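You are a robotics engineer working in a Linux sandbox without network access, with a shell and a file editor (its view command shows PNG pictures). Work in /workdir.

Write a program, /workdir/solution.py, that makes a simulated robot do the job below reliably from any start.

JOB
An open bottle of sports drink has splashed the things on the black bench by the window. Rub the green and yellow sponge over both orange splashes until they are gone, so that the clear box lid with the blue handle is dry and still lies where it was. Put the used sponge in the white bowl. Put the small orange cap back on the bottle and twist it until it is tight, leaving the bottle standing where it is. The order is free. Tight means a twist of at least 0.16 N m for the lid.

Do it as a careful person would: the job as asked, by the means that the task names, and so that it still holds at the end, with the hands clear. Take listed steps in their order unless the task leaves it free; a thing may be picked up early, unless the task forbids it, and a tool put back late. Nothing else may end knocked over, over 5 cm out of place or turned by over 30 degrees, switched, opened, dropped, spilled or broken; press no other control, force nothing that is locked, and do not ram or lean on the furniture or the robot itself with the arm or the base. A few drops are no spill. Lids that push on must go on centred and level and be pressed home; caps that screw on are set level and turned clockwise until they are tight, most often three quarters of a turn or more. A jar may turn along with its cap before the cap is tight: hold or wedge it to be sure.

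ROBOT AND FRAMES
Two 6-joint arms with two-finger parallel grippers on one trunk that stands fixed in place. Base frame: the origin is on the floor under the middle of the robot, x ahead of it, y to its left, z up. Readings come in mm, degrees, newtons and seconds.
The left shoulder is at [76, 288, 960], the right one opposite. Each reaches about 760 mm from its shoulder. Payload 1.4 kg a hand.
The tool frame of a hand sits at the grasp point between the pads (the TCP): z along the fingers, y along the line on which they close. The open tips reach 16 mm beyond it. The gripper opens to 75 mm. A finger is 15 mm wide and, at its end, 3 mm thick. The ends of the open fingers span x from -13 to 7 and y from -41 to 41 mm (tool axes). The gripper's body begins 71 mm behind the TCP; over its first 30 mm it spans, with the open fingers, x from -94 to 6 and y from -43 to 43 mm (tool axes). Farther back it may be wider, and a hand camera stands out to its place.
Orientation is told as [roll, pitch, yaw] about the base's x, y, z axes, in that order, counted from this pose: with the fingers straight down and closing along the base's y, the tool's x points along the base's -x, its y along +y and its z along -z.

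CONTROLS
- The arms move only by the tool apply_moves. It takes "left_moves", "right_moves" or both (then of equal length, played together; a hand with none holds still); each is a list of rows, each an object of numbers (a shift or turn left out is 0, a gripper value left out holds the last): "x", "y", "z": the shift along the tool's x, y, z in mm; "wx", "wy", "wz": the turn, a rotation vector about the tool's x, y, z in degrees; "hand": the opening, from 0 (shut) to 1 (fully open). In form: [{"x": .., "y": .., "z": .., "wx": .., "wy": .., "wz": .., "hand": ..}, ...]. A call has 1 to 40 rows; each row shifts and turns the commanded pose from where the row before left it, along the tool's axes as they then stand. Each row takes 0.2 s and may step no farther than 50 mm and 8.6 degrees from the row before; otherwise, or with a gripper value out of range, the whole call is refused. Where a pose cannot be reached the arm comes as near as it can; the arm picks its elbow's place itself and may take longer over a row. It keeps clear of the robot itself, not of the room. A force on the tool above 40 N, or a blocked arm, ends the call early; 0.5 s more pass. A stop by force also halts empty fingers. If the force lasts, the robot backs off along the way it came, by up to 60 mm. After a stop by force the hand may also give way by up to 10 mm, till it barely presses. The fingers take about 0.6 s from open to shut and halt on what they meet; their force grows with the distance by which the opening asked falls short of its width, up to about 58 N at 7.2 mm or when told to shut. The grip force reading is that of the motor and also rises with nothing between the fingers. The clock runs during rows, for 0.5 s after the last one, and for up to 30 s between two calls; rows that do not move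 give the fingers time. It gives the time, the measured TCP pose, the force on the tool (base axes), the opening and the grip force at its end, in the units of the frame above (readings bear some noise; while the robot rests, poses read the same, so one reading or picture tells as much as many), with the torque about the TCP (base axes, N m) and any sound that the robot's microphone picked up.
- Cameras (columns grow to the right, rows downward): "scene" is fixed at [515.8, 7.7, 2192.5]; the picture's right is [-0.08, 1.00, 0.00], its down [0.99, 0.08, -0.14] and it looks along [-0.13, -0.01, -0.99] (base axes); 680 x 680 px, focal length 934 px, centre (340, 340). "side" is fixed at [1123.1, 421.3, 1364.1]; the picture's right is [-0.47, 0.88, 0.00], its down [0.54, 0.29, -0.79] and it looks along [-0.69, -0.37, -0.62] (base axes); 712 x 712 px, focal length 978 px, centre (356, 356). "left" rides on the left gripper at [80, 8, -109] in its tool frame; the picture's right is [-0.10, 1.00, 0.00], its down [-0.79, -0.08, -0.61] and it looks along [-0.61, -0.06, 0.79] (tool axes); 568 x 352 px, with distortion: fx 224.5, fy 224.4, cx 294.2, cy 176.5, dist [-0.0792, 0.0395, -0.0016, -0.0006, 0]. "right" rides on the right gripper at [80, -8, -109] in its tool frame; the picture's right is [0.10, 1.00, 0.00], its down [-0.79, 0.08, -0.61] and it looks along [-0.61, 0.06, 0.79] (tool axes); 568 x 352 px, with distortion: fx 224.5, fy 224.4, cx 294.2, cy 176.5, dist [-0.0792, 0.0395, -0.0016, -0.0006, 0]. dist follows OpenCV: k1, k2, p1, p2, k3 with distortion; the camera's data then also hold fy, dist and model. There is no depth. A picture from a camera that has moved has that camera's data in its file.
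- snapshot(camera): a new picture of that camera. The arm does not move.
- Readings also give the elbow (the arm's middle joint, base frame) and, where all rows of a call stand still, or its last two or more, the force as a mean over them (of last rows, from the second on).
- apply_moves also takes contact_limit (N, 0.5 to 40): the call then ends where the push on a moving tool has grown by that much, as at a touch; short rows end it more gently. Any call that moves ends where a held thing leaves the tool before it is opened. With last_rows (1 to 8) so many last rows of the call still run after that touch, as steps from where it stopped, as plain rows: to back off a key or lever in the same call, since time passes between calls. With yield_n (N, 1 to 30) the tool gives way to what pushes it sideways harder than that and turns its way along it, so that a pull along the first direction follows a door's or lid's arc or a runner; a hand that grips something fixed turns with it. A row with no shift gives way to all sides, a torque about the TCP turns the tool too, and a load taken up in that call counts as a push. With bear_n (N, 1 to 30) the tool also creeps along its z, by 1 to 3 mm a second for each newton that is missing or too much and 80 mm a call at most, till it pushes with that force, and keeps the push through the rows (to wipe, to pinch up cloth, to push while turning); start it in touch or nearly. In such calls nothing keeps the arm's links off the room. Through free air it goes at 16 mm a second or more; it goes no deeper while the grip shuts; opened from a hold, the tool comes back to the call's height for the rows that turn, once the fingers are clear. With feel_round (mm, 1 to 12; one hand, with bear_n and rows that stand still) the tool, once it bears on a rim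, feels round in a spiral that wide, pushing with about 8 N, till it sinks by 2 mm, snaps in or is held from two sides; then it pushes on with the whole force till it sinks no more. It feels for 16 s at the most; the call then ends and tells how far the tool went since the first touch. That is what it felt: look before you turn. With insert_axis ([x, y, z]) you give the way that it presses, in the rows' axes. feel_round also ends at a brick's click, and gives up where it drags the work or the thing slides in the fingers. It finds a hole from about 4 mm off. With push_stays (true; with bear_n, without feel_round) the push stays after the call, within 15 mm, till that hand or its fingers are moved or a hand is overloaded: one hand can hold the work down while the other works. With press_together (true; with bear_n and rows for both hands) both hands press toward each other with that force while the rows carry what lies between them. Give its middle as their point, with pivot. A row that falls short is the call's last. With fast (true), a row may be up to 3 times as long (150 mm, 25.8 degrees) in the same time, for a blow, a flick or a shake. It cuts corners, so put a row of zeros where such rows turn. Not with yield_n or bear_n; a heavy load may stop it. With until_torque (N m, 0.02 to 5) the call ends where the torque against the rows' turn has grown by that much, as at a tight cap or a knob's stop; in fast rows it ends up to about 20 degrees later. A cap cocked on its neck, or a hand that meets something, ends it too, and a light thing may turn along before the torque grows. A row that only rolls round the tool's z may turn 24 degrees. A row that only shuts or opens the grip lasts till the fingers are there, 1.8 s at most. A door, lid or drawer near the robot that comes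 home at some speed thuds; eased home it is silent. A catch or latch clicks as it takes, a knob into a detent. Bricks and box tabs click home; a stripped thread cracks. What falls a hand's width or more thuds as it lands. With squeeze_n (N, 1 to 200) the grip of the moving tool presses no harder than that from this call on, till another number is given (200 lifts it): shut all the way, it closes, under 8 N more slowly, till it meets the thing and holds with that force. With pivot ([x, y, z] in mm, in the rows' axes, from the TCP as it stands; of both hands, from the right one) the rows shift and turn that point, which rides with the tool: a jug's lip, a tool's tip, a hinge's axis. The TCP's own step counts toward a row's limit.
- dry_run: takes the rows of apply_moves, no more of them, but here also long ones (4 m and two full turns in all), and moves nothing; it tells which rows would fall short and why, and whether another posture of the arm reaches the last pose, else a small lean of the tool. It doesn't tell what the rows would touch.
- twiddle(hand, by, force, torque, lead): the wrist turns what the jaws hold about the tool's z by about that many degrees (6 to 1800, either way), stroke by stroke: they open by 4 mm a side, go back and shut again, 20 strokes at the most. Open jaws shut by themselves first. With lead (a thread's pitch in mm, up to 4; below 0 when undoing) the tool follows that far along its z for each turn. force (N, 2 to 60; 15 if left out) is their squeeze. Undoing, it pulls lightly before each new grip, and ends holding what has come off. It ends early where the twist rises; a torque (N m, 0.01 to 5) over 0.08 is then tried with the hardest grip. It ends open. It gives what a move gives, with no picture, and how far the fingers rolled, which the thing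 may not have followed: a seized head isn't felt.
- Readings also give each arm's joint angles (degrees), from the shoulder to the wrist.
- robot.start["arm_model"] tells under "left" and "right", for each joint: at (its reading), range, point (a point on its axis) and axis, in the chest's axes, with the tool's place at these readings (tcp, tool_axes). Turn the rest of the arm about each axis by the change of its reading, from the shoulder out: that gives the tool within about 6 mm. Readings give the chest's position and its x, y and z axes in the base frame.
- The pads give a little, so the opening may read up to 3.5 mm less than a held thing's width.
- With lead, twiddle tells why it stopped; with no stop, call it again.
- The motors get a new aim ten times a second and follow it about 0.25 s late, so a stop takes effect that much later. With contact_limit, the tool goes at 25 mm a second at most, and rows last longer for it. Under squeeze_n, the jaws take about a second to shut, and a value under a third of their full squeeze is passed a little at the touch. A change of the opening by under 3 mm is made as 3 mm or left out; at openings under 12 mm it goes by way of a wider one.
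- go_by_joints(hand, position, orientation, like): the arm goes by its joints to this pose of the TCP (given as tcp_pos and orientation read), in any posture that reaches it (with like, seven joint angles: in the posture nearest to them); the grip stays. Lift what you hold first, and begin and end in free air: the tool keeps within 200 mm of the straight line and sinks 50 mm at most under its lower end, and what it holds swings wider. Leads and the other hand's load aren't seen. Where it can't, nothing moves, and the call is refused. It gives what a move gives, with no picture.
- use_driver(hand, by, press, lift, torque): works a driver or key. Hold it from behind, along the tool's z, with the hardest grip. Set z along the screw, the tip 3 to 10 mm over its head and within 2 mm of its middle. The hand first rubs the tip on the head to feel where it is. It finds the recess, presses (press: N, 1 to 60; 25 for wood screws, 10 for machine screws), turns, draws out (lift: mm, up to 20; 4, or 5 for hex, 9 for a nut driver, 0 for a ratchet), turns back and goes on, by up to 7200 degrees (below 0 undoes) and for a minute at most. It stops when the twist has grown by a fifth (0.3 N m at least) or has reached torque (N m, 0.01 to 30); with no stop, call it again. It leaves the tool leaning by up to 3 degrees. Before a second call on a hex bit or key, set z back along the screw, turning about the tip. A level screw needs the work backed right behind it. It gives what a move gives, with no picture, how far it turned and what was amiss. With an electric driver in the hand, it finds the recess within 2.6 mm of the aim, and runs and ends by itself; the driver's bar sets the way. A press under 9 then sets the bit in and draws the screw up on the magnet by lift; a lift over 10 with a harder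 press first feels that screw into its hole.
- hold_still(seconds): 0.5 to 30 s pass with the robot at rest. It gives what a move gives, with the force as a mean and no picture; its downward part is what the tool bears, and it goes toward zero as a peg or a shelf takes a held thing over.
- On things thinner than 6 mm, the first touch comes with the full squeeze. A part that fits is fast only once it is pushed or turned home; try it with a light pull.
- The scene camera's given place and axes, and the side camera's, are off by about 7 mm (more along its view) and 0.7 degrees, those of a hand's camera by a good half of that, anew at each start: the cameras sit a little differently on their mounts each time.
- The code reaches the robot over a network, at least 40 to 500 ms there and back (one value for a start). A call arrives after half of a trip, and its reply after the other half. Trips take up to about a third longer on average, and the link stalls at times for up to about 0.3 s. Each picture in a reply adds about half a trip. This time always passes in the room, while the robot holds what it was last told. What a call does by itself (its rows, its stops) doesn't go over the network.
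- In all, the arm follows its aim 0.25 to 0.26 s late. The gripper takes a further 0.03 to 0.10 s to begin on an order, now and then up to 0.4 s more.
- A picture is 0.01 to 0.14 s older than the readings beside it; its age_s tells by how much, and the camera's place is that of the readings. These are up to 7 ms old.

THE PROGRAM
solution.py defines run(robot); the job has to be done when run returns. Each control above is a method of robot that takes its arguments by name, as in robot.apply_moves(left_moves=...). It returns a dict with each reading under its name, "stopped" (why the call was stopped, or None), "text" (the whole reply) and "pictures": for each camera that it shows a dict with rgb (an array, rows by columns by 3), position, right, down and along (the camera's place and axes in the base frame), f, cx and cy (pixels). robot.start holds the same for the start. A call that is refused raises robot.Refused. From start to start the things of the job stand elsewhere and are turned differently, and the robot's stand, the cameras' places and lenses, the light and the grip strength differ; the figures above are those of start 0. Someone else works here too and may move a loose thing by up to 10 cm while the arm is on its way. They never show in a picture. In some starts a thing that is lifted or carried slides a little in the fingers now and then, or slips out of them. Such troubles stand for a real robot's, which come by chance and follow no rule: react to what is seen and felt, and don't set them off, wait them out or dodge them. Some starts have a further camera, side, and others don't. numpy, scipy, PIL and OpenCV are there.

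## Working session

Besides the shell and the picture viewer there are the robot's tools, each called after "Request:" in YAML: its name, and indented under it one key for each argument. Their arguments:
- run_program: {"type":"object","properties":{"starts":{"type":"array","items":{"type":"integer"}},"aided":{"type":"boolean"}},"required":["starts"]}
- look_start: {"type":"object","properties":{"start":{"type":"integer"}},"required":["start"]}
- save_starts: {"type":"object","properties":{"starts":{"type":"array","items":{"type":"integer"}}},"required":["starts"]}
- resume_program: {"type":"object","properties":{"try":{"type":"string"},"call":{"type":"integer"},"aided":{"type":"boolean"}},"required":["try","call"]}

Start 0 reads:
time: 0.0
left_tcp_pos: [324.2, 82.7, 891.0]
left_orientation: [0.0, -0.6, -0.1]
left_contact_force: [0.3, 0.6, -0.9]
left_wrist_torque: [0.0, 0.04, -0.04]
left_opening: 75.1
left_grasp_force: 0.0
left_joint angles: [35.3, 25.2, 0.0, 94.0, 60.3, 90.4, 35.2]
left_elbow: [168.1, 222.9, 1199.0]
right_tcp_pos: [432.3, -278.4, 831.3]
right_orientation: [0.4, -0.3, 0.0]
right_contact_force: [0.2, -0.9, -0.1]
right_wrist_torque: [-0.01, -0.01, 0.03]
right_opening: 75.1
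right_grasp_force: 0.1
right_joint angles: [2.8, 38.0, 0.0, 88.2, 53.5, 89.6, 2.8]
right_elbow: [242.0, -291.1, 1168.0]
chest position: [0.2, 0.1, 960.2]
chest axes: [[1.0, 0.0, 0.0], [0.0, 1.0, 0.0], [0.0, 0.0, 1.0]]
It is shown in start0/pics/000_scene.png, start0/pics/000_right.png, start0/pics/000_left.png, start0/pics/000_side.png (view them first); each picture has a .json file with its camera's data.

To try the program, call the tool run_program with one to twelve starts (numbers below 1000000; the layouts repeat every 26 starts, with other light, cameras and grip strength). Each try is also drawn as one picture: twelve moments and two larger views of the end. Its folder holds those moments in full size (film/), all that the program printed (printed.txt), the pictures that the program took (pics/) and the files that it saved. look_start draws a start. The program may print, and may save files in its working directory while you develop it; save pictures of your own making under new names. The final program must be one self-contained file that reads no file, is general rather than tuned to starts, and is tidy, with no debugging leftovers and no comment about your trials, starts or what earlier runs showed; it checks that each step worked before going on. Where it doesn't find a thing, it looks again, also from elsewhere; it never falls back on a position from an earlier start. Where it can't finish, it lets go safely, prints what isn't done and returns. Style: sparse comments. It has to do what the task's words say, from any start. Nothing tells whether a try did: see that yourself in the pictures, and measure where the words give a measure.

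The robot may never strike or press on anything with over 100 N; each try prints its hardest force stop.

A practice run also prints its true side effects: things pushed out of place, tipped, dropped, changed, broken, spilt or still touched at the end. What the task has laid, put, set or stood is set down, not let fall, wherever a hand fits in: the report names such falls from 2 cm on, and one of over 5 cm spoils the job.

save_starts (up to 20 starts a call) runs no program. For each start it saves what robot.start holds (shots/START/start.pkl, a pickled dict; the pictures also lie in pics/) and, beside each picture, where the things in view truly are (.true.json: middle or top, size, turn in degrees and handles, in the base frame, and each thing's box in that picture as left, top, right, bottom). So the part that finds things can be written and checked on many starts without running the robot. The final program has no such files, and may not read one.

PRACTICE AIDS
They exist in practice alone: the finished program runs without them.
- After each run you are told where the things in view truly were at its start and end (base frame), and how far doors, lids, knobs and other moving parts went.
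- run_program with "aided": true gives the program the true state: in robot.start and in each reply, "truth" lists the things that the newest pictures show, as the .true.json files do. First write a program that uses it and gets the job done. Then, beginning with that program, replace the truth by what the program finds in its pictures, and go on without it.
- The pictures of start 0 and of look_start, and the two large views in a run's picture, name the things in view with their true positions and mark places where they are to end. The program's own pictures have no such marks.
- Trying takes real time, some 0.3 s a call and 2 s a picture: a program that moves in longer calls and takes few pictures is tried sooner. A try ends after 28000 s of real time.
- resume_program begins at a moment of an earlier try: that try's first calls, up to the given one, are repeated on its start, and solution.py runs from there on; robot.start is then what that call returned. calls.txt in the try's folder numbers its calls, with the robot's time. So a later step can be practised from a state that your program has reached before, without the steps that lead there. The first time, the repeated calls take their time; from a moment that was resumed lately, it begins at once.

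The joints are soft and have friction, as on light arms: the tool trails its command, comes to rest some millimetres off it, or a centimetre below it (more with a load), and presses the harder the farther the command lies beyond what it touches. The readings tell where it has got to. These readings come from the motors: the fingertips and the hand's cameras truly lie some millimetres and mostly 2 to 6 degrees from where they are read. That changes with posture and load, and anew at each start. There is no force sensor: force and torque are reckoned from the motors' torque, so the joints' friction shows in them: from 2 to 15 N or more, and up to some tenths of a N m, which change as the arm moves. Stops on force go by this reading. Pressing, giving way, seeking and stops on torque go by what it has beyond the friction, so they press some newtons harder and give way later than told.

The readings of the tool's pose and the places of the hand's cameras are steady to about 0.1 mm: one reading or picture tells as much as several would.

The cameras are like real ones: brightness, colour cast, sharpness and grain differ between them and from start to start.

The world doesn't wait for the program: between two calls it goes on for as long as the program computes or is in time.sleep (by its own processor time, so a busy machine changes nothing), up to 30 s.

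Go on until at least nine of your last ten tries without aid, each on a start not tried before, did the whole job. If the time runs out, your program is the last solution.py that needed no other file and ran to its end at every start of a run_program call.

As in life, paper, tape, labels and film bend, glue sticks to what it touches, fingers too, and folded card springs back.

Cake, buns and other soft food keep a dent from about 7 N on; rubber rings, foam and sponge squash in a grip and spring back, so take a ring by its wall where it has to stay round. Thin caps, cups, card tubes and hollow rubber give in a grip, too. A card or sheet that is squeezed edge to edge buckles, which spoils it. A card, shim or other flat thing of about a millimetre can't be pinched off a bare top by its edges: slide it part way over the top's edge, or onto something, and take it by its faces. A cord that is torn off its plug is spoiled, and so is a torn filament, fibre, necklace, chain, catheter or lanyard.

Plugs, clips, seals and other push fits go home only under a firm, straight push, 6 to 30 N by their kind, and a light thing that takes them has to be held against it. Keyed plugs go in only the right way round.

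```bash
cd /workdir; ls -laR . | head -50; cat start0/pics/*.json; nproc; free -g; python3 -V
```

```text
.:
total 16
drwxr-xr-x  4 agent agent 4096 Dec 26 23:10 .
drwxr-xr-x 22 root  root  4096 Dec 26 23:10 ..
drwxr-xr-x  2 agent agent 4096 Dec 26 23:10 pics
drwxr-xr-x  3 agent agent 4096 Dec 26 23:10 start0

./pics:
total 8
drwxr-xr-x 2 agent agent 4096 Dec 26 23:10 .
drwxr-xr-x 4 agent agent 4096 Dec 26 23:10 ..

./start0:
total 12
drwxr-xr-x 3 agent agent 4096 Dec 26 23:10 .
drwxr-xr-x 4 agent agent 4096 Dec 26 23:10 ..
drwxr-xr-x 2 agent agent 4096 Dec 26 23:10 pics

./start0/pics:
total 1908
drwxr-xr-x 2 agent agent   4096 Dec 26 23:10 .
drwxr-xr-x 3 agent agent   4096 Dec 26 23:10 ..
-rw-r--r-- 1 agent agent    273 Jan  1  1970 000_left.json
-rw-r--r-- 1 agent agent 268103 Jan  1  1970 000_left.png
-rw-r--r-- 1 agent agent    276 Jan  1  1970 000_right.json
-rw-r--r-- 1 agent agent 242389 Jan  1  1970 000_right.png
-rw-r--r-- 1 agent agent    194 Jan  1  1970 000_scene.json
-rw-r--r-- 1 agent agent 651665 Jan  1  1970 000_scene.png
-rw-r--r-- 1 agent agent    195 Jan  1  1970 000_side.json
-rw-r--r-- 1 agent agent 756058 Jan  1  1970 000_side.png
{"position": [242.3, 90.4, 1000.5], "right": [0.0982, 0.9952, 0.0017], "down": [0.7802, -0.078, 0.6207], "along": [0.6178, -0.0596, -0.784], "f": 224.5, "cx": 294.2, "cy": 176.5, "fy": 224.4, "dist": [-0.0792, 0.0395, -0.0016, -0.0006, 0], "model": "radial", "age_s": 0.02}{"position": [352.0, -286.0, 939.5], "right": [-0.0977, 0.9952, 0.0067], "down": [0.7832, 0.0727, 0.6175], "along": [0.6141, 0.0656, -0.7865], "f": 224.5, "cx": 294.2, "cy": 176.5, "fy": 224.4, "dist": [-0.0792, 0.0395, -0.0016, -0.0006, 0], "model": "radial", "age_s": 0.041}{"position": [515.8, 7.7, 2192.5], "right": [-0.0804, 0.9968, 0.0], "down": [0.9876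, 0.0796, -0.1351], "along": [-0.1347, -0.0109, -0.9908], "f": 934.1, "cx": 340.0, "cy": 340.0, "age_s": 0.114}{"position": [1123.1, 421.3, 1364.1], "right": [-0.4704, 0.8825, 0.0], "down": [0.5449, 0.2904, -0.7866], "along": [-0.6941, -0.37, -0.6175], "f": 978.1, "cx": 356.0, "cy": 356.0, "age_s": 0.112}2
               total        used        free      shared  buff/cache   available
Mem:               3           0           3           0           0           3
Swap:              0           0           0
Python 3.13.15
```

View /workdir/start0/pics/000_scene.png

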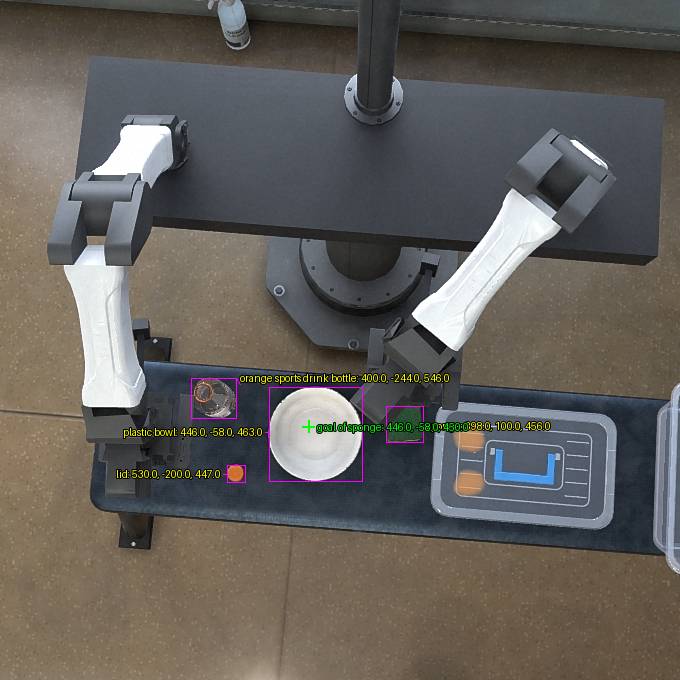

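View /workdir/start0/pics/000_side.png

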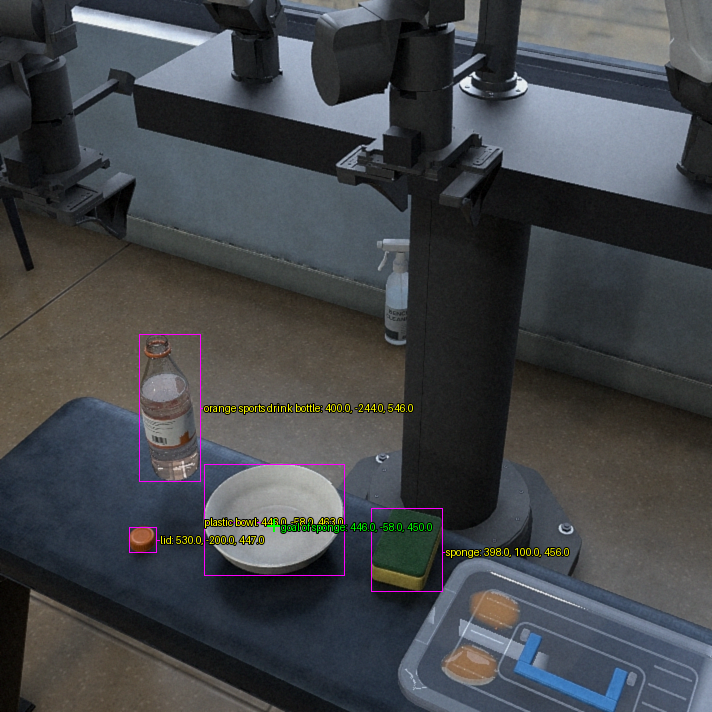

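View /workdir/start0/pics/000_left.png

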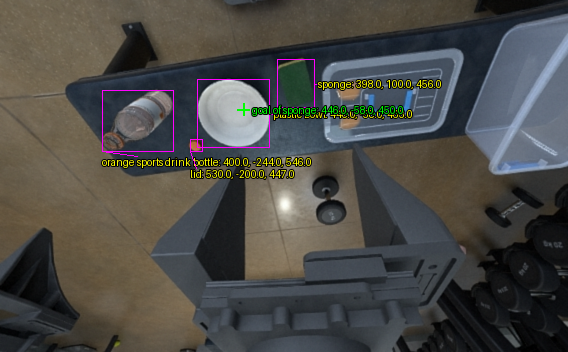

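View /workdir/start0/pics/000_right.png

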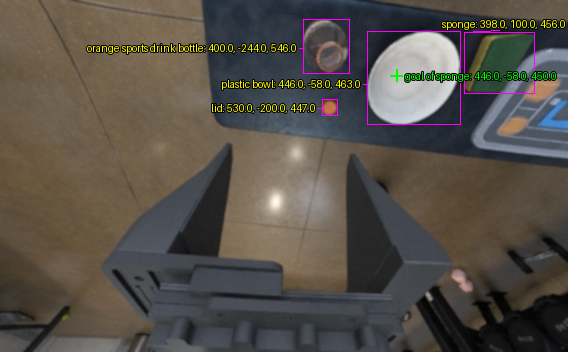

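Request:
save_starts:
  starts: [0,1,2,3,4,5,6,7,8,9,10,11,12,13,14,15,16,17,18,19]

```text
shots/0: start.pkl, pics/000_scene.true.json, pics/000_right.true.json, pics/000_left.true.json, pics/000_side.true.json
shots/1: start.pkl, pics/000_scene.true.json, pics/000_right.true.json, pics/000_left.true.json, pics/000_side.true.json
shots/2: start.pkl, pics/000_scene.true.json, pics/000_right.true.json, pics/000_left.true.json, pics/000_side.true.json
shots/3: start.pkl, pics/000_scene.true.json, pics/000_right.true.json, pics/000_left.true.json, pics/000_side.true.json
shots/4: start.pkl, pics/000_scene.true.json, pics/000_right.true.json, pics/000_left.true.json, pics/000_side.true.json
shots/5: start.pkl, pics/000_scene.true.json, pics/000_right.true.json, pics/000_left.true.json, pics/000_side.true.json
shots/6: start.pkl, pics/000_scene.true.json, pics/000_right.true.json, pics/000_left.true.json, pics/000_side.true.json
shots/7: start.pkl, pics/000_scene.true.json, pics/000_right.true.json, pics/000_left.true.json, pics/000_side.true.json
shots/8: start.pkl, pics/000_scene.true.json, pics/000_right.true.json, pics/000_left.true.json, pics/000_side.true.json
shots/9: start.pkl, pics/000_scene.true.json, pics/000_right.true.json, pics/000_left.true.json, pics/000_side.true.json
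shots/10: start.pkl, pics/000_scene.true.json, pics/000_right.true.json, pics/000_left.true.json, pics/000_side.true.json
shots/11: start.pkl, pics/000_scene.true.json, pics/000_right.true.json, pics/000_left.true.json, pics/000_side.true.json
shots/12: start.pkl, pics/000_scene.true.json, pics/000_right.true.json, pics/000_left.true.json, pics/000_side.true.json
shots/13: start.pkl, pics/000_scene.true.json, pics/000_right.true.json, pics/000_left.true.json, pics/000_side.true.json
shots/14: start.pkl, pics/000_scene.true.json, pics/000_right.true.json, pics/000_left.true.json, pics/000_side.true.json
shots/15: start.pkl, pics/000_scene.true.json, pics/000_right.true.json, pics/000_left.true.json, pics/000_side.true.json
shots/16: start.pkl, pics/000_scene.true.json, pics/000_right.true.json, pics/000_left.true.json, pics/000_side.true.json
shots/17: start.pkl, pics/000_scene.true.json, pics/000_right.true.json, pics/000_left.true.json, pics/000_side.true.json
shots/18: start.pkl, pics/000_scene.true.json, pics/000_right.true.json, pics/000_left.true.json, pics/000_side.true.json
shots/19: start.pkl, pics/000_scene.true.json, pics/000_right.true.json, pics/000_left.true.json, pics/000_side.true.json
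```

Request:
save_starts:
  starts: [20,21,22,23,24,25,26,27,28,29,30,31,32,33,34,35,36,37,38,39]

```text
shots/20: start.pkl, pics/000_scene.true.json, pics/000_right.true.json, pics/000_left.true.json, pics/000_side.true.json
shots/21: start.pkl, pics/000_scene.true.json, pics/000_right.true.json, pics/000_left.true.json, pics/000_side.true.json
shots/22: start.pkl, pics/000_scene.true.json, pics/000_right.true.json, pics/000_left.true.json, pics/000_side.true.json
shots/23: start.pkl, pics/000_scene.true.json, pics/000_right.true.json, pics/000_left.true.json, pics/000_side.true.json
shots/24: start.pkl, pics/000_scene.true.json, pics/000_right.true.json, pics/000_left.true.json, pics/000_side.true.json
shots/25: start.pkl, pics/000_scene.true.json, pics/000_right.true.json, pics/000_left.true.json, pics/000_side.true.json
shots/26: start.pkl, pics/000_scene.true.json, pics/000_right.true.json, pics/000_left.true.json, pics/000_side.true.json
shots/27: start.pkl, pics/000_scene.true.json, pics/000_right.true.json, pics/000_left.true.json, pics/000_side.true.json
shots/28: start.pkl, pics/000_scene.true.json, pics/000_right.true.json, pics/000_left.true.json, pics/000_side.true.json
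shots/29: start.pkl, pics/000_scene.true.json, pics/000_right.true.json, pics/000_left.true.json, pics/000_side.true.json
shots/30: start.pkl, pics/000_scene.true.json, pics/000_right.true.json, pics/000_left.true.json, pics/000_side.true.json
shots/31: start.pkl, pics/000_scene.true.json, pics/000_right.true.json, pics/000_left.true.json, pics/000_side.true.json
shots/32: start.pkl, pics/000_scene.true.json, pics/000_right.true.json, pics/000_left.true.json, pics/000_side.true.json
shots/33: start.pkl, pics/000_scene.true.json, pics/000_right.true.json, pics/000_left.true.json, pics/000_side.true.json
shots/34: start.pkl, pics/000_scene.true.json, pics/000_right.true.json, pics/000_left.true.json, pics/000_side.true.json
shots/35: start.pkl, pics/000_scene.true.json, pics/000_right.true.json, pics/000_left.true.json, pics/000_side.true.json
shots/36: start.pkl, pics/000_scene.true.json, pics/000_right.true.json, pics/000_left.true.json, pics/000_side.true.json
shots/37: start.pkl, pics/000_scene.true.json, pics/000_right.true.json, pics/000_left.true.json, pics/000_side.true.json
shots/38: start.pkl, pics/000_scene.true.json, pics/000_right.true.json, pics/000_left.true.json, pics/000_side.true.json
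shots/39: start.pkl, pics/000_scene.true.json, pics/000_right.true.json, pics/000_left.true.json, pics/000_side.true.json
```

```bash
cd /workdir; ls shots/0 shots/0/pics; cat shots/0/pics/000_scene.true.json; echo; python3 -c "
import pickle,pprint
d=pickle.load(open('shots/0/start.pkl','rb'))
for k,v in d.items():
    if k=='pictures':
        for c,p in v.items():
            print(c,{a:(b if a!='rgb' else b.shape) for a,b in p.items()})
    else:
        print(k,':'); pprint.pprint(v,width=200)
"; pip list 2>/dev/null
```

```text
shots/0:
pics
start.pkl

shots/0/pics:
000_left.json
000_left.png
000_left.true.json
000_right.json
000_right.png
000_right.true.json
000_scene.json
000_scene.png
000_scene.true.json
000_side.json
000_side.png
000_side.true.json
{"time_s": 0.0, "things": [{"name": "sponge", "centre": [398.0, 100.0, 456.0], "corners": [[349.0, 122.0, 457.0], [359.0, 63.0, 443.0], [447.0, 78.0, 443.0], [437.0, 137.0, 443.0]], "top_z": 472.0, "box": [386, 406, 423, 442]}, {"name": "plastic bowl", "centre": [446.0, -58.0, 463.0], "size": [170.0, 166.0, 47.0], "yaw": 85.0, "tilt": 0, "foot_top_z": [440.0, 487.0], "box": [269, 387, 362, 481]}, {"name": "orange sports drink bottle", "centre": [400.0, -244.0, 546.0], "size": [64.0, 64.0, 213.0], "yaw": -19.0, "tilt": 0, "foot_top_z": [440.0, 653.0], "box": [191, 378, 236, 418]}, {"name": "lid", "centre": [530.0, -200.0, 447.0], "size": [32.0, 32.0, 13.0], "yaw": 90.0, "tilt": 0, "foot_top_z": [440.0, 453.0], "box": [227, 465, 245, 482]}]}
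stopped :
None
text :
('time: 0.0\n'
 'left_tcp_pos: [324.2, 82.7, 891.0]\n'
 'left_orientation: [0.0, -0.6, -0.1]\n'
 'left_contact_force: [0.3, 0.6, -0.9]\n'
 'left_wrist_torque: [0.0, 0.04, -0.04]\n'
 'left_opening: 75.1\n'
 'left_grasp_force: 0.0\n'
 'left_joint angles: [35.3, 25.2, 0.0, 94.0, 60.3, 90.4, 35.2]\n'
 'left_elbow: [168.1, 222.9, 1199.0]\n'
 'right_tcp_pos: [432.3, -278.4, 831.3]\n'
 'right_orientation: [0.4, -0.3, 0.0]\n'
 'right_contact_force: [0.2, -0.9, -0.1]\n'
 'right_wrist_torque: [-0.01, -0.01, 0.03]\n'
 'right_opening: 75.1\n'
 'right_grasp_force: 0.1\n'
 'right_joint angles: [2.8, 38.0, 0.0, 88.2, 53.5, 89.6, 2.8]\n'
 'right_elbow: [242.0, -291.1, 1168.0]\n'
 'chest position: [0.2, 0.1, 960.2]\n'
 'chest axes: [[1.0, 0.0, 0.0], [0.0, 1.0, 0.0], [0.0, 0.0, 1.0]]')
time :
0.0
left_tcp_pos :
[324.2, 82.7, 891.0]
left_orientation :
[0.0, -0.6, -0.1]
left_contact_force :
[0.3, 0.6, -0.9]
left_wrist_torque :
[0.0, 0.04, -0.04]
left_opening :
75.1
left_grasp_force :
0.0
left_joint angles :
[35.3, 25.2, 0.0, 94.0, 60.3, 90.4, 35.2]
left_elbow :
[168.1, 222.9, 1199.0]
right_tcp_pos :
[432.3, -278.4, 831.3]
right_orientation :
[0.4, -0.3, 0.0]
right_contact_force :
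[0.2, -0.9, -0.1]
right_wrist_torque :
[-0.01, -0.01, 0.03]
right_opening :
75.1
right_grasp_force :
0.1
right_joint angles :
[2.8, 38.0, 0.0, 88.2, 53.5, 89.6, 2.8]
right_elbow :
[242.0, -291.1, 1168.0]
chest position :
[0.2, 0.1, 960.2]
chest axes :
[[1.0, 0.0, 0.0], [0.0, 1.0, 0.0], [0.0, 0.0, 1.0]]
scene {'position': array([ 515.8,    7.7, 2192.5]), 'right': array([-0.0804,  0.9968,  0.    ]), 'down': array([ 0.9876,  0.0796, -0.1351]), 'along': array([-0.1347, -0.0109, -0.9908]), 'f': 934.1, 'cx': 340.0, 'cy': 340.0, 'age_s': 0.114, 'rgb': (680, 680, 3)}
right {'position': array([ 352. , -286. ,  939.5]), 'right': array([-0.0977,  0.9952,  0.0067]), 'down': array([0.7832, 0.0727, 0.6175]), 'along': array([ 0.6141,  0.0656, -0.7865]), 'f': 224.5, 'cx': 294.2, 'cy': 176.5, 'fy': 224.4, 'dist': array([-0.0792,  0.0395, -0.0016, -0.0006,  0.    ]), 'model': 'radial', 'age_s': 0.041, 'rgb': (352, 568, 3)}
left {'position': array([ 242.3,   90.4, 1000.5]), 'right': array([0.0982, 0.9952, 0.0017]), 'down': array([ 0.7802, -0.078 ,  0.6207]), 'along': array([ 0.6178, -0.0596, -0.784 ]), 'f': 224.5, 'cx': 294.2, 'cy': 176.5, 'fy': 224.4, 'dist': array([-0.0792,  0.0395, -0.0016, -0.0006,  0.    ]), 'model': 'radial', 'age_s': 0.02, 'rgb': (352, 568, 3)}
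side {'position': array([1123.1,  421.3, 1364.1]), 'right': array([-0.4704,  0.8825,  0.    ]), 'down': array([ 0.5449,  0.2904, -0.7866]), 'along': array([-0.6941, -0.37  , -0.6175]), 'f': 978.1, 'cx': 356.0, 'cy': 356.0, 'age_s': 0.112, 'rgb': (712, 712, 3)}
arm_model :
{'left': {'at': [35.34, 25.18, 0.0, 94.05, 60.31, 90.37, 35.24],
          'axis': [[0.0, 0.0, -1.0], [0.5784, 0.8157, 0.0], [0.0, 0.0, 0.0], [0.5784, 0.8157, 0.0], [0.5784, 0.8157, 0.0], [0.8157, -0.5784, 0.008], [-0.0102, -0.0006, 0.9999]],
          'point': [[60.0, 300.0, -40.9], [76.3, 288.4, 0.0], [76.3, 288.4, 0.0], [167.9, 223.4, 238.9], [366.2, 82.8, 171.6], [399.0, 59.7, 98.0], [367.1, 82.5, 62.3]],
          'range': [[-148.0, 173.0], [-88.0, 118.0], [0.0, 0.0], [2.0, 175.0], [-88.0, 88.0], [2.0, 178.0], [-118.0, 118.0]],
          'slides': [False, False, False, False, False, False, False],
          'tcp': [324.4, 82.7, -69.1],
          'tool_axes': [[-0.9999, 0.0016, -0.0102], [0.0016, 1.0, 0.0006], [0.0102, 0.0006, -0.9999]]},
 'right': {'at': [2.78, 37.97, 0.0, 88.24, 53.47, 89.59, 2.8],
           'axis': [[0.0, 0.0, 1.0], [-0.0485, 0.9988, 0.0], [0.0, 0.0, 0.0], [-0.0485, 0.9988, 0.0], [-0.0485, 0.9988, 0.0], [-0.9988, -0.0485, -0.0056], [0.0053, 0.0074, -1.0]],
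           'point': [[60.0, -300.0, -40.9], [80.0, -299.0, 0.0], [80.0, -299.0, 0.0], [242.2, -291.1, 208.1], [475.1, -279.8, 111.8], [514.9, -277.9, 38.1], [475.7, -279.6, 2.5]],
           'range': [[-148.0, 173.0], [-88.0, 118.0], [0.0, 0.0], [2.0, 175.0], [-88.0, 88.0], [2.0, 178.0], [-118.0, 118.0]],
           'slides': [False, False, False, False, False, False, False],
           'tcp': [432.4, -278.6, -128.7],
           'tool_axes': [[-1.0, 0.0004, -0.0053], [0.0004, 1.0, 0.0074], [0.0053, 0.0074, -1.0]]}}
```

```bash
cd /workdir; mkdir -p dev; cat > dev/sum.py <<'E'
import pickle,json,numpy as np
for s in range(40):
    d=pickle.load(open(f'shots/{s}/start.pkl','rb'))
    th={}
    for c in d['pictures']:
        for t in json.load(open(f'shots/{s}/pics/000_{c}.true.json'))['things']: th[t['name']]=t
    print(s,list(d['pictures']),'L',d['left_tcp_pos'],'R',d['right_tcp_pos'],'chest',d['chest position'],d['chest axes'][0])
    for n,t in th.items():
        print('    ',n,t['centre'],t.get('size'),t.get('yaw'),t.get('foot_top_z'),t.get('corners'),t.get('top_z'))
E
python3 dev/sum.py | cut -c1-220 | head -140
```

```text
0 ['scene', 'right', 'left', 'side'] L [324.2, 82.7, 891.0] R [432.3, -278.4, 831.3] chest [0.2, 0.1, 960.2] [1.0, 0.0, 0.0]
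     sponge [398.0, 100.0, 456.0] None None None [[349.0, 122.0, 457.0], [359.0, 63.0, 443.0], [447.0, 78.0, 443.0], [437.0, 137.0, 443.0]] 472.0
     plastic bowl [446.0, -58.0, 463.0] [170.0, 166.0, 47.0] 85.0 [440.0, 487.0] None None
     orange sports drink bottle [400.0, -244.0, 546.0] [64.0, 64.0, 213.0] -19.0 [440.0, 653.0] None None
     lid [530.0, -200.0, 447.0] [32.0, 32.0, 13.0] 90.0 [440.0, 453.0] None None
1 ['scene', 'right', 'left', 'side'] L [375.6, 124.3, 796.2] R [402.4, -222.6, 822.8] chest [-0.1, 0.0, 960.0] [1.0, 0.0, 0.0]
     sponge [452.0, 90.0, 456.0] None None None [[404.0, 115.0, 443.0], [410.0, 56.0, 443.0], [500.0, 65.0, 469.0], [494.0, 124.0, 443.0]] 472.0
     plastic bowl [448.0, -61.0, 463.0] [170.0, 166.0, 47.0] 94.0 [440.0, 487.0] None None
     orange sports drink bottle [367.0, -222.0, 546.0] [64.0, 64.0, 213.0] -173.0 [440.0, 653.0] None None
     lid [530.0, -200.0, 447.0] [32.0, 32.0, 13.0] 90.0 [440.0, 453.0] None None
     bench box carry handle [483.0, 330.0, 458.0] None None None None None
     box lid [470.0, 330.0, 447.0] [336.0, 212.0, 13.0] 90.0 [440.0, 453.0] None None
2 ['scene', 'right', 'left', 'side'] L [403.0, 169.1, 799.4] R [338.4, -201.9, 867.6] chest [0.0, -0.1, 960.0] [1.0, 0.0, 0.0]
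     sponge [447.0, 146.0, 456.0] None None None [[396.0, 129.0, 443.0], [482.0, 105.0, 443.0], [498.0, 163.0, 443.0], [412.0, 187.0, 469.0]] 472.0
     plastic bowl [441.0, -18.0, 463.0] [170.0, 166.0, 47.0] 92.0 [440.0, 487.0] None None
     orange sports drink bottle [397.0, -209.0, 546.0] [64.0, 64.0, 213.0] 55.0 [440.0, 653.0] None None
     bench box carry handle [483.0, 380.0, 458.0] None None None None None
     box lid [470.0, 380.0, 447.0] [336.0, 212.0, 13.0] 90.0 [440.0, 453.0] None None
3 ['scene', 'right', 'left', 'side'] L [331.1, 41.5, 858.6] R [432.5, -309.6, 852.8] chest [-0.0, 0.0, 960.0] [1.0, 0.0004, 0.0]
     sponge [448.0, 71.0, 456.0] None None None [[395.0, 60.0, 443.0], [438.0, 18.0, 443.0], [501.0, 82.0, 457.0], [458.0, 124.0, 443.0]] 472.0
     plastic bowl [451.0, -83.0, 463.0] [170.0, 166.0, 47.0] 1.0 [440.0, 487.0] None None
     orange sports drink bottle [503.0, -317.0, 546.0] [64.0, 64.0, 213.0] -159.0 [440.0, 653.0] None None
     lid [580.0, -200.0, 447.0] [32.0, 32.0, 13.0] 90.0 [440.0, 453.0] None None
4 ['scene', 'right', 'left', 'side'] L [388.2, 76.2, 837.5] R [403.3, -271.6, 843.6] chest [-0.1, 0.1, 959.9] [1.0, 0.0, 0.0]
     sponge [538.0, 97.0, 456.0] None None None [[487.0, 79.0, 443.0], [574.0, 57.0, 443.0], [589.0, 115.0, 443.0], [502.0, 137.0, 457.0]] 472.0
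     plastic bowl [498.0, -68.0, 463.0] [170.0, 166.0, 47.0] 87.0 [440.0, 487.0] None None
     orange sports drink bottle [437.0, -240.0, 546.0] [64.0, 64.0, 213.0] -115.0 [440.0, 653.0] None None
     lid [530.0, -200.0, 447.0] [32.0, 32.0, 13.0] 90.0 [440.0, 453.0] None None
5 ['scene', 'right', 'left', 'side'] L [365.1, 153.9, 797.0] R [347.5, -184.2, 850.2] chest [-0.0, -0.1, 960.1] [1.0, 0.0, 0.0]
     sponge [491.0, 133.0, 456.0] None None None [[444.0, 160.0, 443.0], [484.0, 79.0, 469.0], [538.0, 106.0, 443.0], [498.0, 187.0, 443.0]] 472.0
     plastic bowl [489.0, -27.0, 463.0] [170.0, 166.0, 47.0] -87.0 [440.0, 487.0] None None
     orange sports drink bottle [407.0, -173.0, 546.0] [64.0, 64.0, 213.0] -3.0 [440.0, 653.0] None None
     bench box carry handle [483.0, 380.0, 458.0] None None None None None
     box lid [470.0, 380.0, 447.0] [336.0, 212.0, 13.0] 90.0 [440.0, 453.0] None None
     lid [530.0, -150.0, 447.0] [32.0, 32.0, 13.0] 90.0 [440.0, 453.0] None None
6 ['scene', 'right', 'left', 'side'] L [410.9, 107.7, 811.0] R [428.8, -234.7, 808.9] chest [0.1, -0.0, 960.0] [1.0, 0.0, 0.0]
     sponge [553.0, 101.0, 456.0] None None None [[504.0, 124.0, 469.0], [513.0, 65.0, 443.0], [602.0, 78.0, 443.0], [593.0, 137.0, 457.0]] 472.0
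     plastic bowl [513.0, -65.0, 463.0] [170.0, 166.0, 47.0] -170.0 [440.0, 487.0] None None
     orange sports drink bottle [375.0, -280.0, 546.0] [64.0, 64.0, 213.0] 39.0 [440.0, 653.0] None None
     lid [530.0, -200.0, 447.0] [32.0, 32.0, 13.0] 90.0 [440.0, 453.0] None None
     bench box carry handle [483.0, 330.0, 458.0] None None None None None
     box lid [470.0, 330.0, 447.0] [336.0, 212.0, 13.0] 90.0 [440.0, 453.0] None None
7 ['scene', 'right', 'left', 'side'] L [388.4, 168.3, 892.6] R [369.7, -142.2, 789.5] chest [-0.1, 0.2, 960.1] [1.0, 0.0, 0.0]
     sponge [384.0, 141.0, 456.0] None None None [[330.0, 147.0, 443.0], [358.0, 94.0, 443.0], [437.0, 135.0, 457.0], [410.0, 188.0, 443.0]] 472.0
     plastic bowl [420.0, -10.0, 463.0] [170.0, 166.0, 47.0] 90.0 [440.0, 487.0] None None
     orange sports drink bottle [365.0, -169.0, 546.0] [64.0, 64.0, 213.0] -76.0 [440.0, 653.0] None None
     lid [480.0, -150.0, 447.0] [32.0, 32.0, 13.0] 90.0 [440.0, 453.0] None None
8 ['scene', 'right', 'left', 'side'] L [414.6, 165.5, 809.3] R [421.3, -188.1, 789.6] chest [0.1, 0.1, 960.0] [1.0, 0.0, 0.0]
     sponge [473.0, 145.0, 456.0] None None None [[419.0, 143.0, 469.0], [454.0, 95.0, 443.0], [527.0, 147.0, 443.0], [492.0, 195.0, 443.0]] 472.0
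     plastic bowl [476.0, -17.0, 463.0] [170.0, 166.0, 47.0] -86.0 [440.0, 487.0] None None
     orange sports drink bottle [386.0, -278.0, 546.0] [64.0, 64.0, 213.0] 110.0 [440.0, 653.0] None None
     lid [480.0, -150.0, 447.0] [32.0, 32.0, 13.0] 90.0 [440.0, 453.0] None None
     bench box carry handle [433.0, 380.0, 458.0] None None None None None
     box lid [420.0, 380.0, 447.0] [336.0, 212.0, 13.0] 90.0 [440.0, 453.0] None None
9 ['scene', 'right', 'left', 'side'] L [328.1, 64.9, 869.1] R [392.3, -298.8, 860.5] chest [0.0, 0.1, 960.1] [1.0, 0.0, 0.0]
     sponge [439.0, 28.0, 456.0] None None None [[391.0, 52.0, 443.0], [399.0, -8.0, 457.0], [487.0, 4.0, 469.0], [480.0, 64.0, 457.0]] 472.0
     plastic bowl [452.0, -124.0, 463.0] [170.0, 166.0, 47.0] 172.0 [440.0, 487.0] None None
     orange sports drink bottle [406.0, -277.0, 546.0] [64.0, 64.0, 213.0] -30.0 [440.0, 653.0] None None
     lid [480.0, -250.0, 447.0] [32.0, 32.0, 13.0] 90.0 [440.0, 453.0] None None
10 ['scene', 'right', 'left', 'side'] L [367.3, 146.0, 879.8] R [386.1, -170.1, 851.1] chest [-0.1, 0.1, 960.2] [1.0, 0.0, 0.0]
     sponge [427.0, 144.0, 456.0] None None None [[374.0, 133.0, 457.0], [457.0, 99.0, 469.0], [480.0, 155.0, 457.0], [397.0, 189.0, 443.0]] 472.0
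     plastic bowl [470.0, -10.0, 463.0] [170.0, 166.0, 47.0] 90.0 [440.0, 487.0] None None
     orange sports drink bottle [408.0, -163.0, 546.0] [64.0, 64.0, 213.0] -115.0 [440.0, 653.0] None None
     lid [530.0, -150.0, 447.0] [32.0, 32.0, 13.0] 90.0 [440.0, 453.0] None None
11 ['scene', 'right', 'left', 'side'] L [388.5, 84.9, 822.9] R [375.7, -273.7, 786.8] chest [0.1, 0.0, 960.0] [1.0, 0.0, 0.0]
     sponge [510.0, 99.0, 456.0] None None None [[466.0, 130.0, 469.0], [465.0, 70.0, 457.0], [554.0, 68.0, 443.0], [555.0, 128.0, 457.0]] 472.0
     plastic bowl [478.0, -50.0, 463.0] [170.0, 166.0, 47.0] 176.0 [440.0, 487.0] None None
     orange sports drink bottle [381.0, -296.0, 546.0] [64.0, 64.0, 213.0] -94.0 [440.0, 653.0] None None
     lid [530.0, -200.0, 447.0] [32.0, 32.0, 13.0] 90.0 [440.0, 453.0] None None
     bench box carry handle [483.0, 330.0, 458.0] None None None None None
     box lid [470.0, 330.0, 447.0] [336.0, 212.0, 13.0] 90.0 [440.0, 453.0] None None
12 ['scene', 'right', 'left', 'side'] L [332.4, 42.4, 801.8] R [398.5, -346.3, 868.2] chest [-0.0, 0.1, 960.1] [1.0, 0.0, 0.0]
     sponge [470.0, 50.0, 456.0] None None None [[440.0, 95.0, 443.0], [440.0, 5.0, 443.0], [500.0, 5.0, 443.0], [500.0, 95.0, 469.0]] 472.0
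     plastic bowl [477.0, -106.0, 463.0] [170.0, 166.0, 47.0] -84.0 [440.0, 487.0] None None
     orange sports drink bottle [379.0, -306.0, 546.0] [64.0, 64.0, 213.0] -130.0 [440.0, 653.0] None None
     bench box carry handle [483.0, 280.0, 458.0] None None None None None
     box lid [470.0, 280.0, 447.0] [336.0, 212.0, 13.0] 90.0 [440.0, 453.0] None None
     lid [530.0, -250.0, 447.0] [32.0, 32.0, 13.0] 90.0 [440.0, 453.0] None None
13 ['scene', 'right', 'left', 'side'] L [331.5, 47.2, 843.7] R [337.8, -306.5, 804.7] chest [-0.2, -0.0, 960.0] [1.0, 0.0, 0.0]
     sponge [490.0, 57.0, 456.0] None None None [[442.0, 32.0, 443.0], [531.0, 22.0, 443.0], [538.0, 82.0, 443.0], [449.0, 92.0, 469.0]] 472.0
     plastic bowl [411.0, -113.0, 463.0] [170.0, 166.0, 47.0] -169.0 [440.0, 487.0] None None
     orange sports drink bottle [395.0, -341.0, 546.0] [64.0, 64.0, 213.0] -84.0 [440.0, 653.0] None None
     lid [530.0, -250.0, 447.0] [32.0, 32.0, 13.0] 90.0 [440.0, 453.0] None None
14 ['scene', 'right', 'left', 'side'] L [388.1, 79.0, 790.8] R [325.7, -222.4, 809.3] chest [0.1, -0.0, 960.0] [1.0, 0.0, 0.0]
     sponge [563.0, 111.0, 456.0] None None None [[518.0, 141.0, 443.0], [518.0, 81.0, 457.0], [608.0, 81.0, 469.0], [608.0, 141.0, 443.0]] 472.0
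     plastic bowl [448.0, -39.0, 463.0] [170.0, 166.0, 47.0] 174.0 [440.0, 487.0] None None
     orange sports drink bottle [439.0, -245.0, 546.0] [64.0, 64.0, 213.0] 167.0 [440.0, 653.0] None None
     lid [530.0, -200.0, 447.0] [32.0, 32.0, 13.0] 90.0 [440.0, 453.0] None None
     bench box carry handle [483.0, 330.0, 458.0] None None None None None
     box lid [470.0, 330.0, 447.0] [336.0, 212.0, 13.0] 90.0 [440.0, 453.0] None None
15 ['scene', 'right', 'left', 'side'] L [382.8, 99.3, 863.2] R [425.1, -197.7, 845.2] chest [0.1, -0.0, 959.8] [1.0, 0.0, 0.0]
     sponge [482.0, 151.0, 456.0] None None None [[431.0, 169.0, 443.0], [446.0, 111.0, 457.0], [533.0, 133.0, 469.0], [518.0, 191.0, 457.0]] 472.0
     plastic bowl [494.0, -2.0, 463.0] [170.0, 166.0, 47.0] -90.0 [440.0, 487.0] None None
     orange sports drink bottle [425.0, -253.0, 546.0] [64.0, 64.0, 213.0] -119.0 [440.0, 653.0] None None
     lid [530.0, -150.0, 447.0] [32.0, 32.0, 13.0] 90.0 [440.0, 453.0] None None
16 ['scene', 'right', 'left', 'side'] L [334.9, 8.1, 804.8] R [357.8, -317.2, 794.5] chest [-0.1, -0.0, 959.9] [1.0, 0.0, 0.0]
     sponge [395.0, 55.0, 456.0] None None None [[344.0, 71.0, 469.0], [361.0, 14.0, 457.0], [446.0, 39.0, 443.0], [429.0, 96.0, 457.0]] 472.0
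     plastic bowl [435.0, -116.0, 463.0] [170.0, 166.0, 47.0] 12.0 [440.0, 487.0] None None
     orange sports drink bottle [437.0, -364.0, 546.0] [64.0, 64.0, 213.0] -129.0 [440.0, 653.0] None None
     lid [530.0, -250.0, 447.0] [32.0, 32.0, 13.0] 90.0 [440.0, 453.0] None None
17 ['scene', 'right', 'left', 'side'] L [390.5, 71.8, 788.6] R [351.2, -176.9, 859.5] chest [-0.1, 0.0, 959.9] [1.0, 0.0, 0.0]
     sponge [491.0, 99.0, 456.0] None None None [[445.0, 72.0, 443.0], [534.0, 67.0, 469.0], [537.0, 126.0, 443.0], [448.0, 131.0, 443.0]] 472.0
     plastic bowl [388.0, -64.0, 463.0] [170.0, 166.0, 47.0] -87.0 [440.0, 487.0] None None
     orange sports drink bottle [358.0, -225.0, 546.0] [64.0, 64.0, 213.0] -31.0 [440.0, 653.0] None None
     bench box carry handle [433.0, 330.0, 458.0] None None None None None
     box lid [420.0, 330.0, 447.0] [336.0, 212.0, 13.0] 90.0 [440.0, 453.0] None None
     lid [480.0, -200.0, 447.0] [32.0, 32.0, 13.0] 90.0 [440.0, 453.0] None None
     window bench [422.0, 187.0, 220.0] [1388.0, 493.0, 440.0] 90.0 [0.0, 440.0] None None
18 ['scene', 'right', 'left', 'side'] L [376.2, 123.5, 866.5] R [403.7, -229.2, 880.6] chest [0.0, 0.2, 959.9] [1.0, 0.0, 0.0]
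     sponge [392.0, 75.0, 456.0] None None None [[351.0, 110.0, 443.0], [376.0, 24.0, 457.0], [433.0, 40.0, 443.0], [408.0, 126.0, 443.0]] 472.0
     plastic bowl [537.0, -63.0, 463.0] [170.0, 166.0, 47.0] 87.0 [440.0, 487.0] None None
     orange sports drink bottle [450.0, -250.0, 546.0] [64.0, 64.0, 213.0] 146.0 [440.0, 653.0] None None
19 ['scene', 'right', 'left', 'side'] L [389.8, 70.2, 828.2] R [399.0, -272.4, 799.1] chest [0.1, 0.1, 959.9] [1.0, 0.0, 0.0]
     sponge [492.0, 99.0, 456.0] None None None [[459.0, 142.0, 443.0], [465.0, 52.0, 457.0], [525.0, 56.0, 443.0], [519.0, 146.0, 443.0]] 472.0
     plastic bowl [394.0, -59.0, 463.0] [170.0, 166.0, 47.0] -91.0 [440.0, 487.0] None None
     orange sports drink bottle [373.0, -312.0, 546.0] [64.0, 64.0, 213.0] 81.0 [440.0, 653.0] None None
     lid [530.0, -200.0, 447.0] [32.0, 32.0, 13.0] 90.0 [440.0, 453.0] None None
20 ['scene', 'right', 'left', 'side'] L [326.0, 68.2, 880.3] R [318.3, -235.1, 884.8] chest [0.0, -0.2, 960.1] [1.0, 0.0, 0.0]
     sponge [488.0, 95.0, 456.0] None None None [[437.0, 77.0, 443.0], [524.0, 55.0, 457.0], [539.0, 113.0, 443.0], [452.0, 135.0, 443.0]] 472.0
     plastic bowl [519.0, -69.0, 463.0] [170.0, 166.0, 47.0] -177.0 [440.0, 487.0] None None
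     orange sports drink bottle [493.0, -288.0, 546.0] [64.0, 64.0, 213.0] -12.0 [440.0, 653.0] None None
21 ['scene', 'right', 'left', 'side'] L [419.9, 113.2, 799.4] R [422.9, -222.8, 862.4] chest [0.2, 0.0, 960.1] [1.0, 0.0, 0.0]
     sponge [548.0, 141.0, 456.0] None None None [[494.0, 142.0, 457.0], [568.0, 91.0, 443.0], [602.0, 140.0, 457.0], [528.0, 191.0, 469.0]] 472.0
     plastic bowl [470.0, -10.0, 463.0] [170.0, 166.0, 47.0] 90.0 [440.0, 487.0] None None
     orange sports drink bottle [386.0, -240.0, 546.0] [64.0, 64.0, 213.0] -110.0 [440.0, 653.0] None None
     lid [530.0, -150.0, 447.0] [32.0, 32.0, 13.0] 90.0 [440.0, 453.0] None None
     bench box carry handle [483.0, 380.0, 458.0] None None None None None
     box lid [470.0, 380.0, 447.0] [336.0, 212.0, 13.0] 90.0 [440.0, 453.0] None None
22 ['scene', 'right', 'left', 'side'] L [362.3, 162.6, 833.9] R [394.0, -232.3, 793.2] chest [-0.1, 0.2, 960.0] [1.0, 0.0, 0.0]
     sponge [440.0, 142.0, 456.0] None None None [[392.0, 167.0, 457.0], [399.0, 107.0, 443.0], [488.0, 118.0, 443.0], [481.0, 177.0, 443.0]] 472.0
     plastic bowl [458.0, -6.0, 463.0] [170.0, 166.0, 47.0] -89.0 [440.0, 487.0] None None
     orange sports drink bottle [438.0, -221.0, 546.0] [64.0, 64.0, 213.0] -110.0 [440.0, 653.0] None None
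     lid [530.0, -150.0, 447.0] [32.0, 32.0, 13.0] 90.0 [440.0, 453.0] None None
     bench box carry handle [483.0, 380.0, 458.0] None None None None None
23 ['scene', 'right', 'left', 'side'] L [381.3, 102.4, 818.2] R [375.9, -204.8, 808.3] chest [0.0, -0.0, 960.2] [1.0, 0.0, 0.0]
     sponge [372.0, 144.0, 456.0] None None None [[318.0, 142.0, 469.0], [394.0, 95.0, 457.0], [426.0, 146.0, 443.0], [350.0, 193.0, 443.0]] 472.0
     plastic bowl [467.0, -28.0, 463.0] [170.0, 166.0, 47.0] 176.0 [440.0, 487.0] None None
     orange sports drink bottle [365.0, -261.0, 546.0] [64.0, 64.0, 213.0] 91.0 [440.0, 653.0] None None
     lid [530.0, -150.0, 447.0] [32.0, 32.0, 13.0] 90.0 [440.0, 453.0] None None
24 ['scene', 'right', 'left', 'side'] L [389.5, 72.8, 798.5] R [384.3, -266.5, 842.6] chest [-0.0, -0.1, 960.1] [1.0, 0.0, 0.0]
```

```bash
cd /workdir; cat > dev/mont.py <<'E'
import sys,cv2,numpy as np
def mont(ims,cols,w,h):
    rows=(len(ims)+cols-1)//cols
    M=np.zeros((rows*h,cols*w,3),np.uint8)
    for i,im in enumerate(ims):
        M[i//cols*h:(i//cols+1)*h,i%cols*w:(i%cols+1)*w]=cv2.resize(im,(w,h),interpolation=cv2.INTER_AREA)
    return M
if __name__=='__main__':
    for k in range(2):
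        ims=[]
        for s in range(13*k,13*k+13):
            im=cv2.imread(f'shots/{s}/pics/000_scene.png'); cv2.putText(im,str(s),(10,50),0,1.5,(0,255,255),3); ims.append(im)
        cv2.imwrite(f'dev/m{k}.png',mont(ims,5,390,390))
E
python3 dev/mont.py
```

```text
(no output)
```

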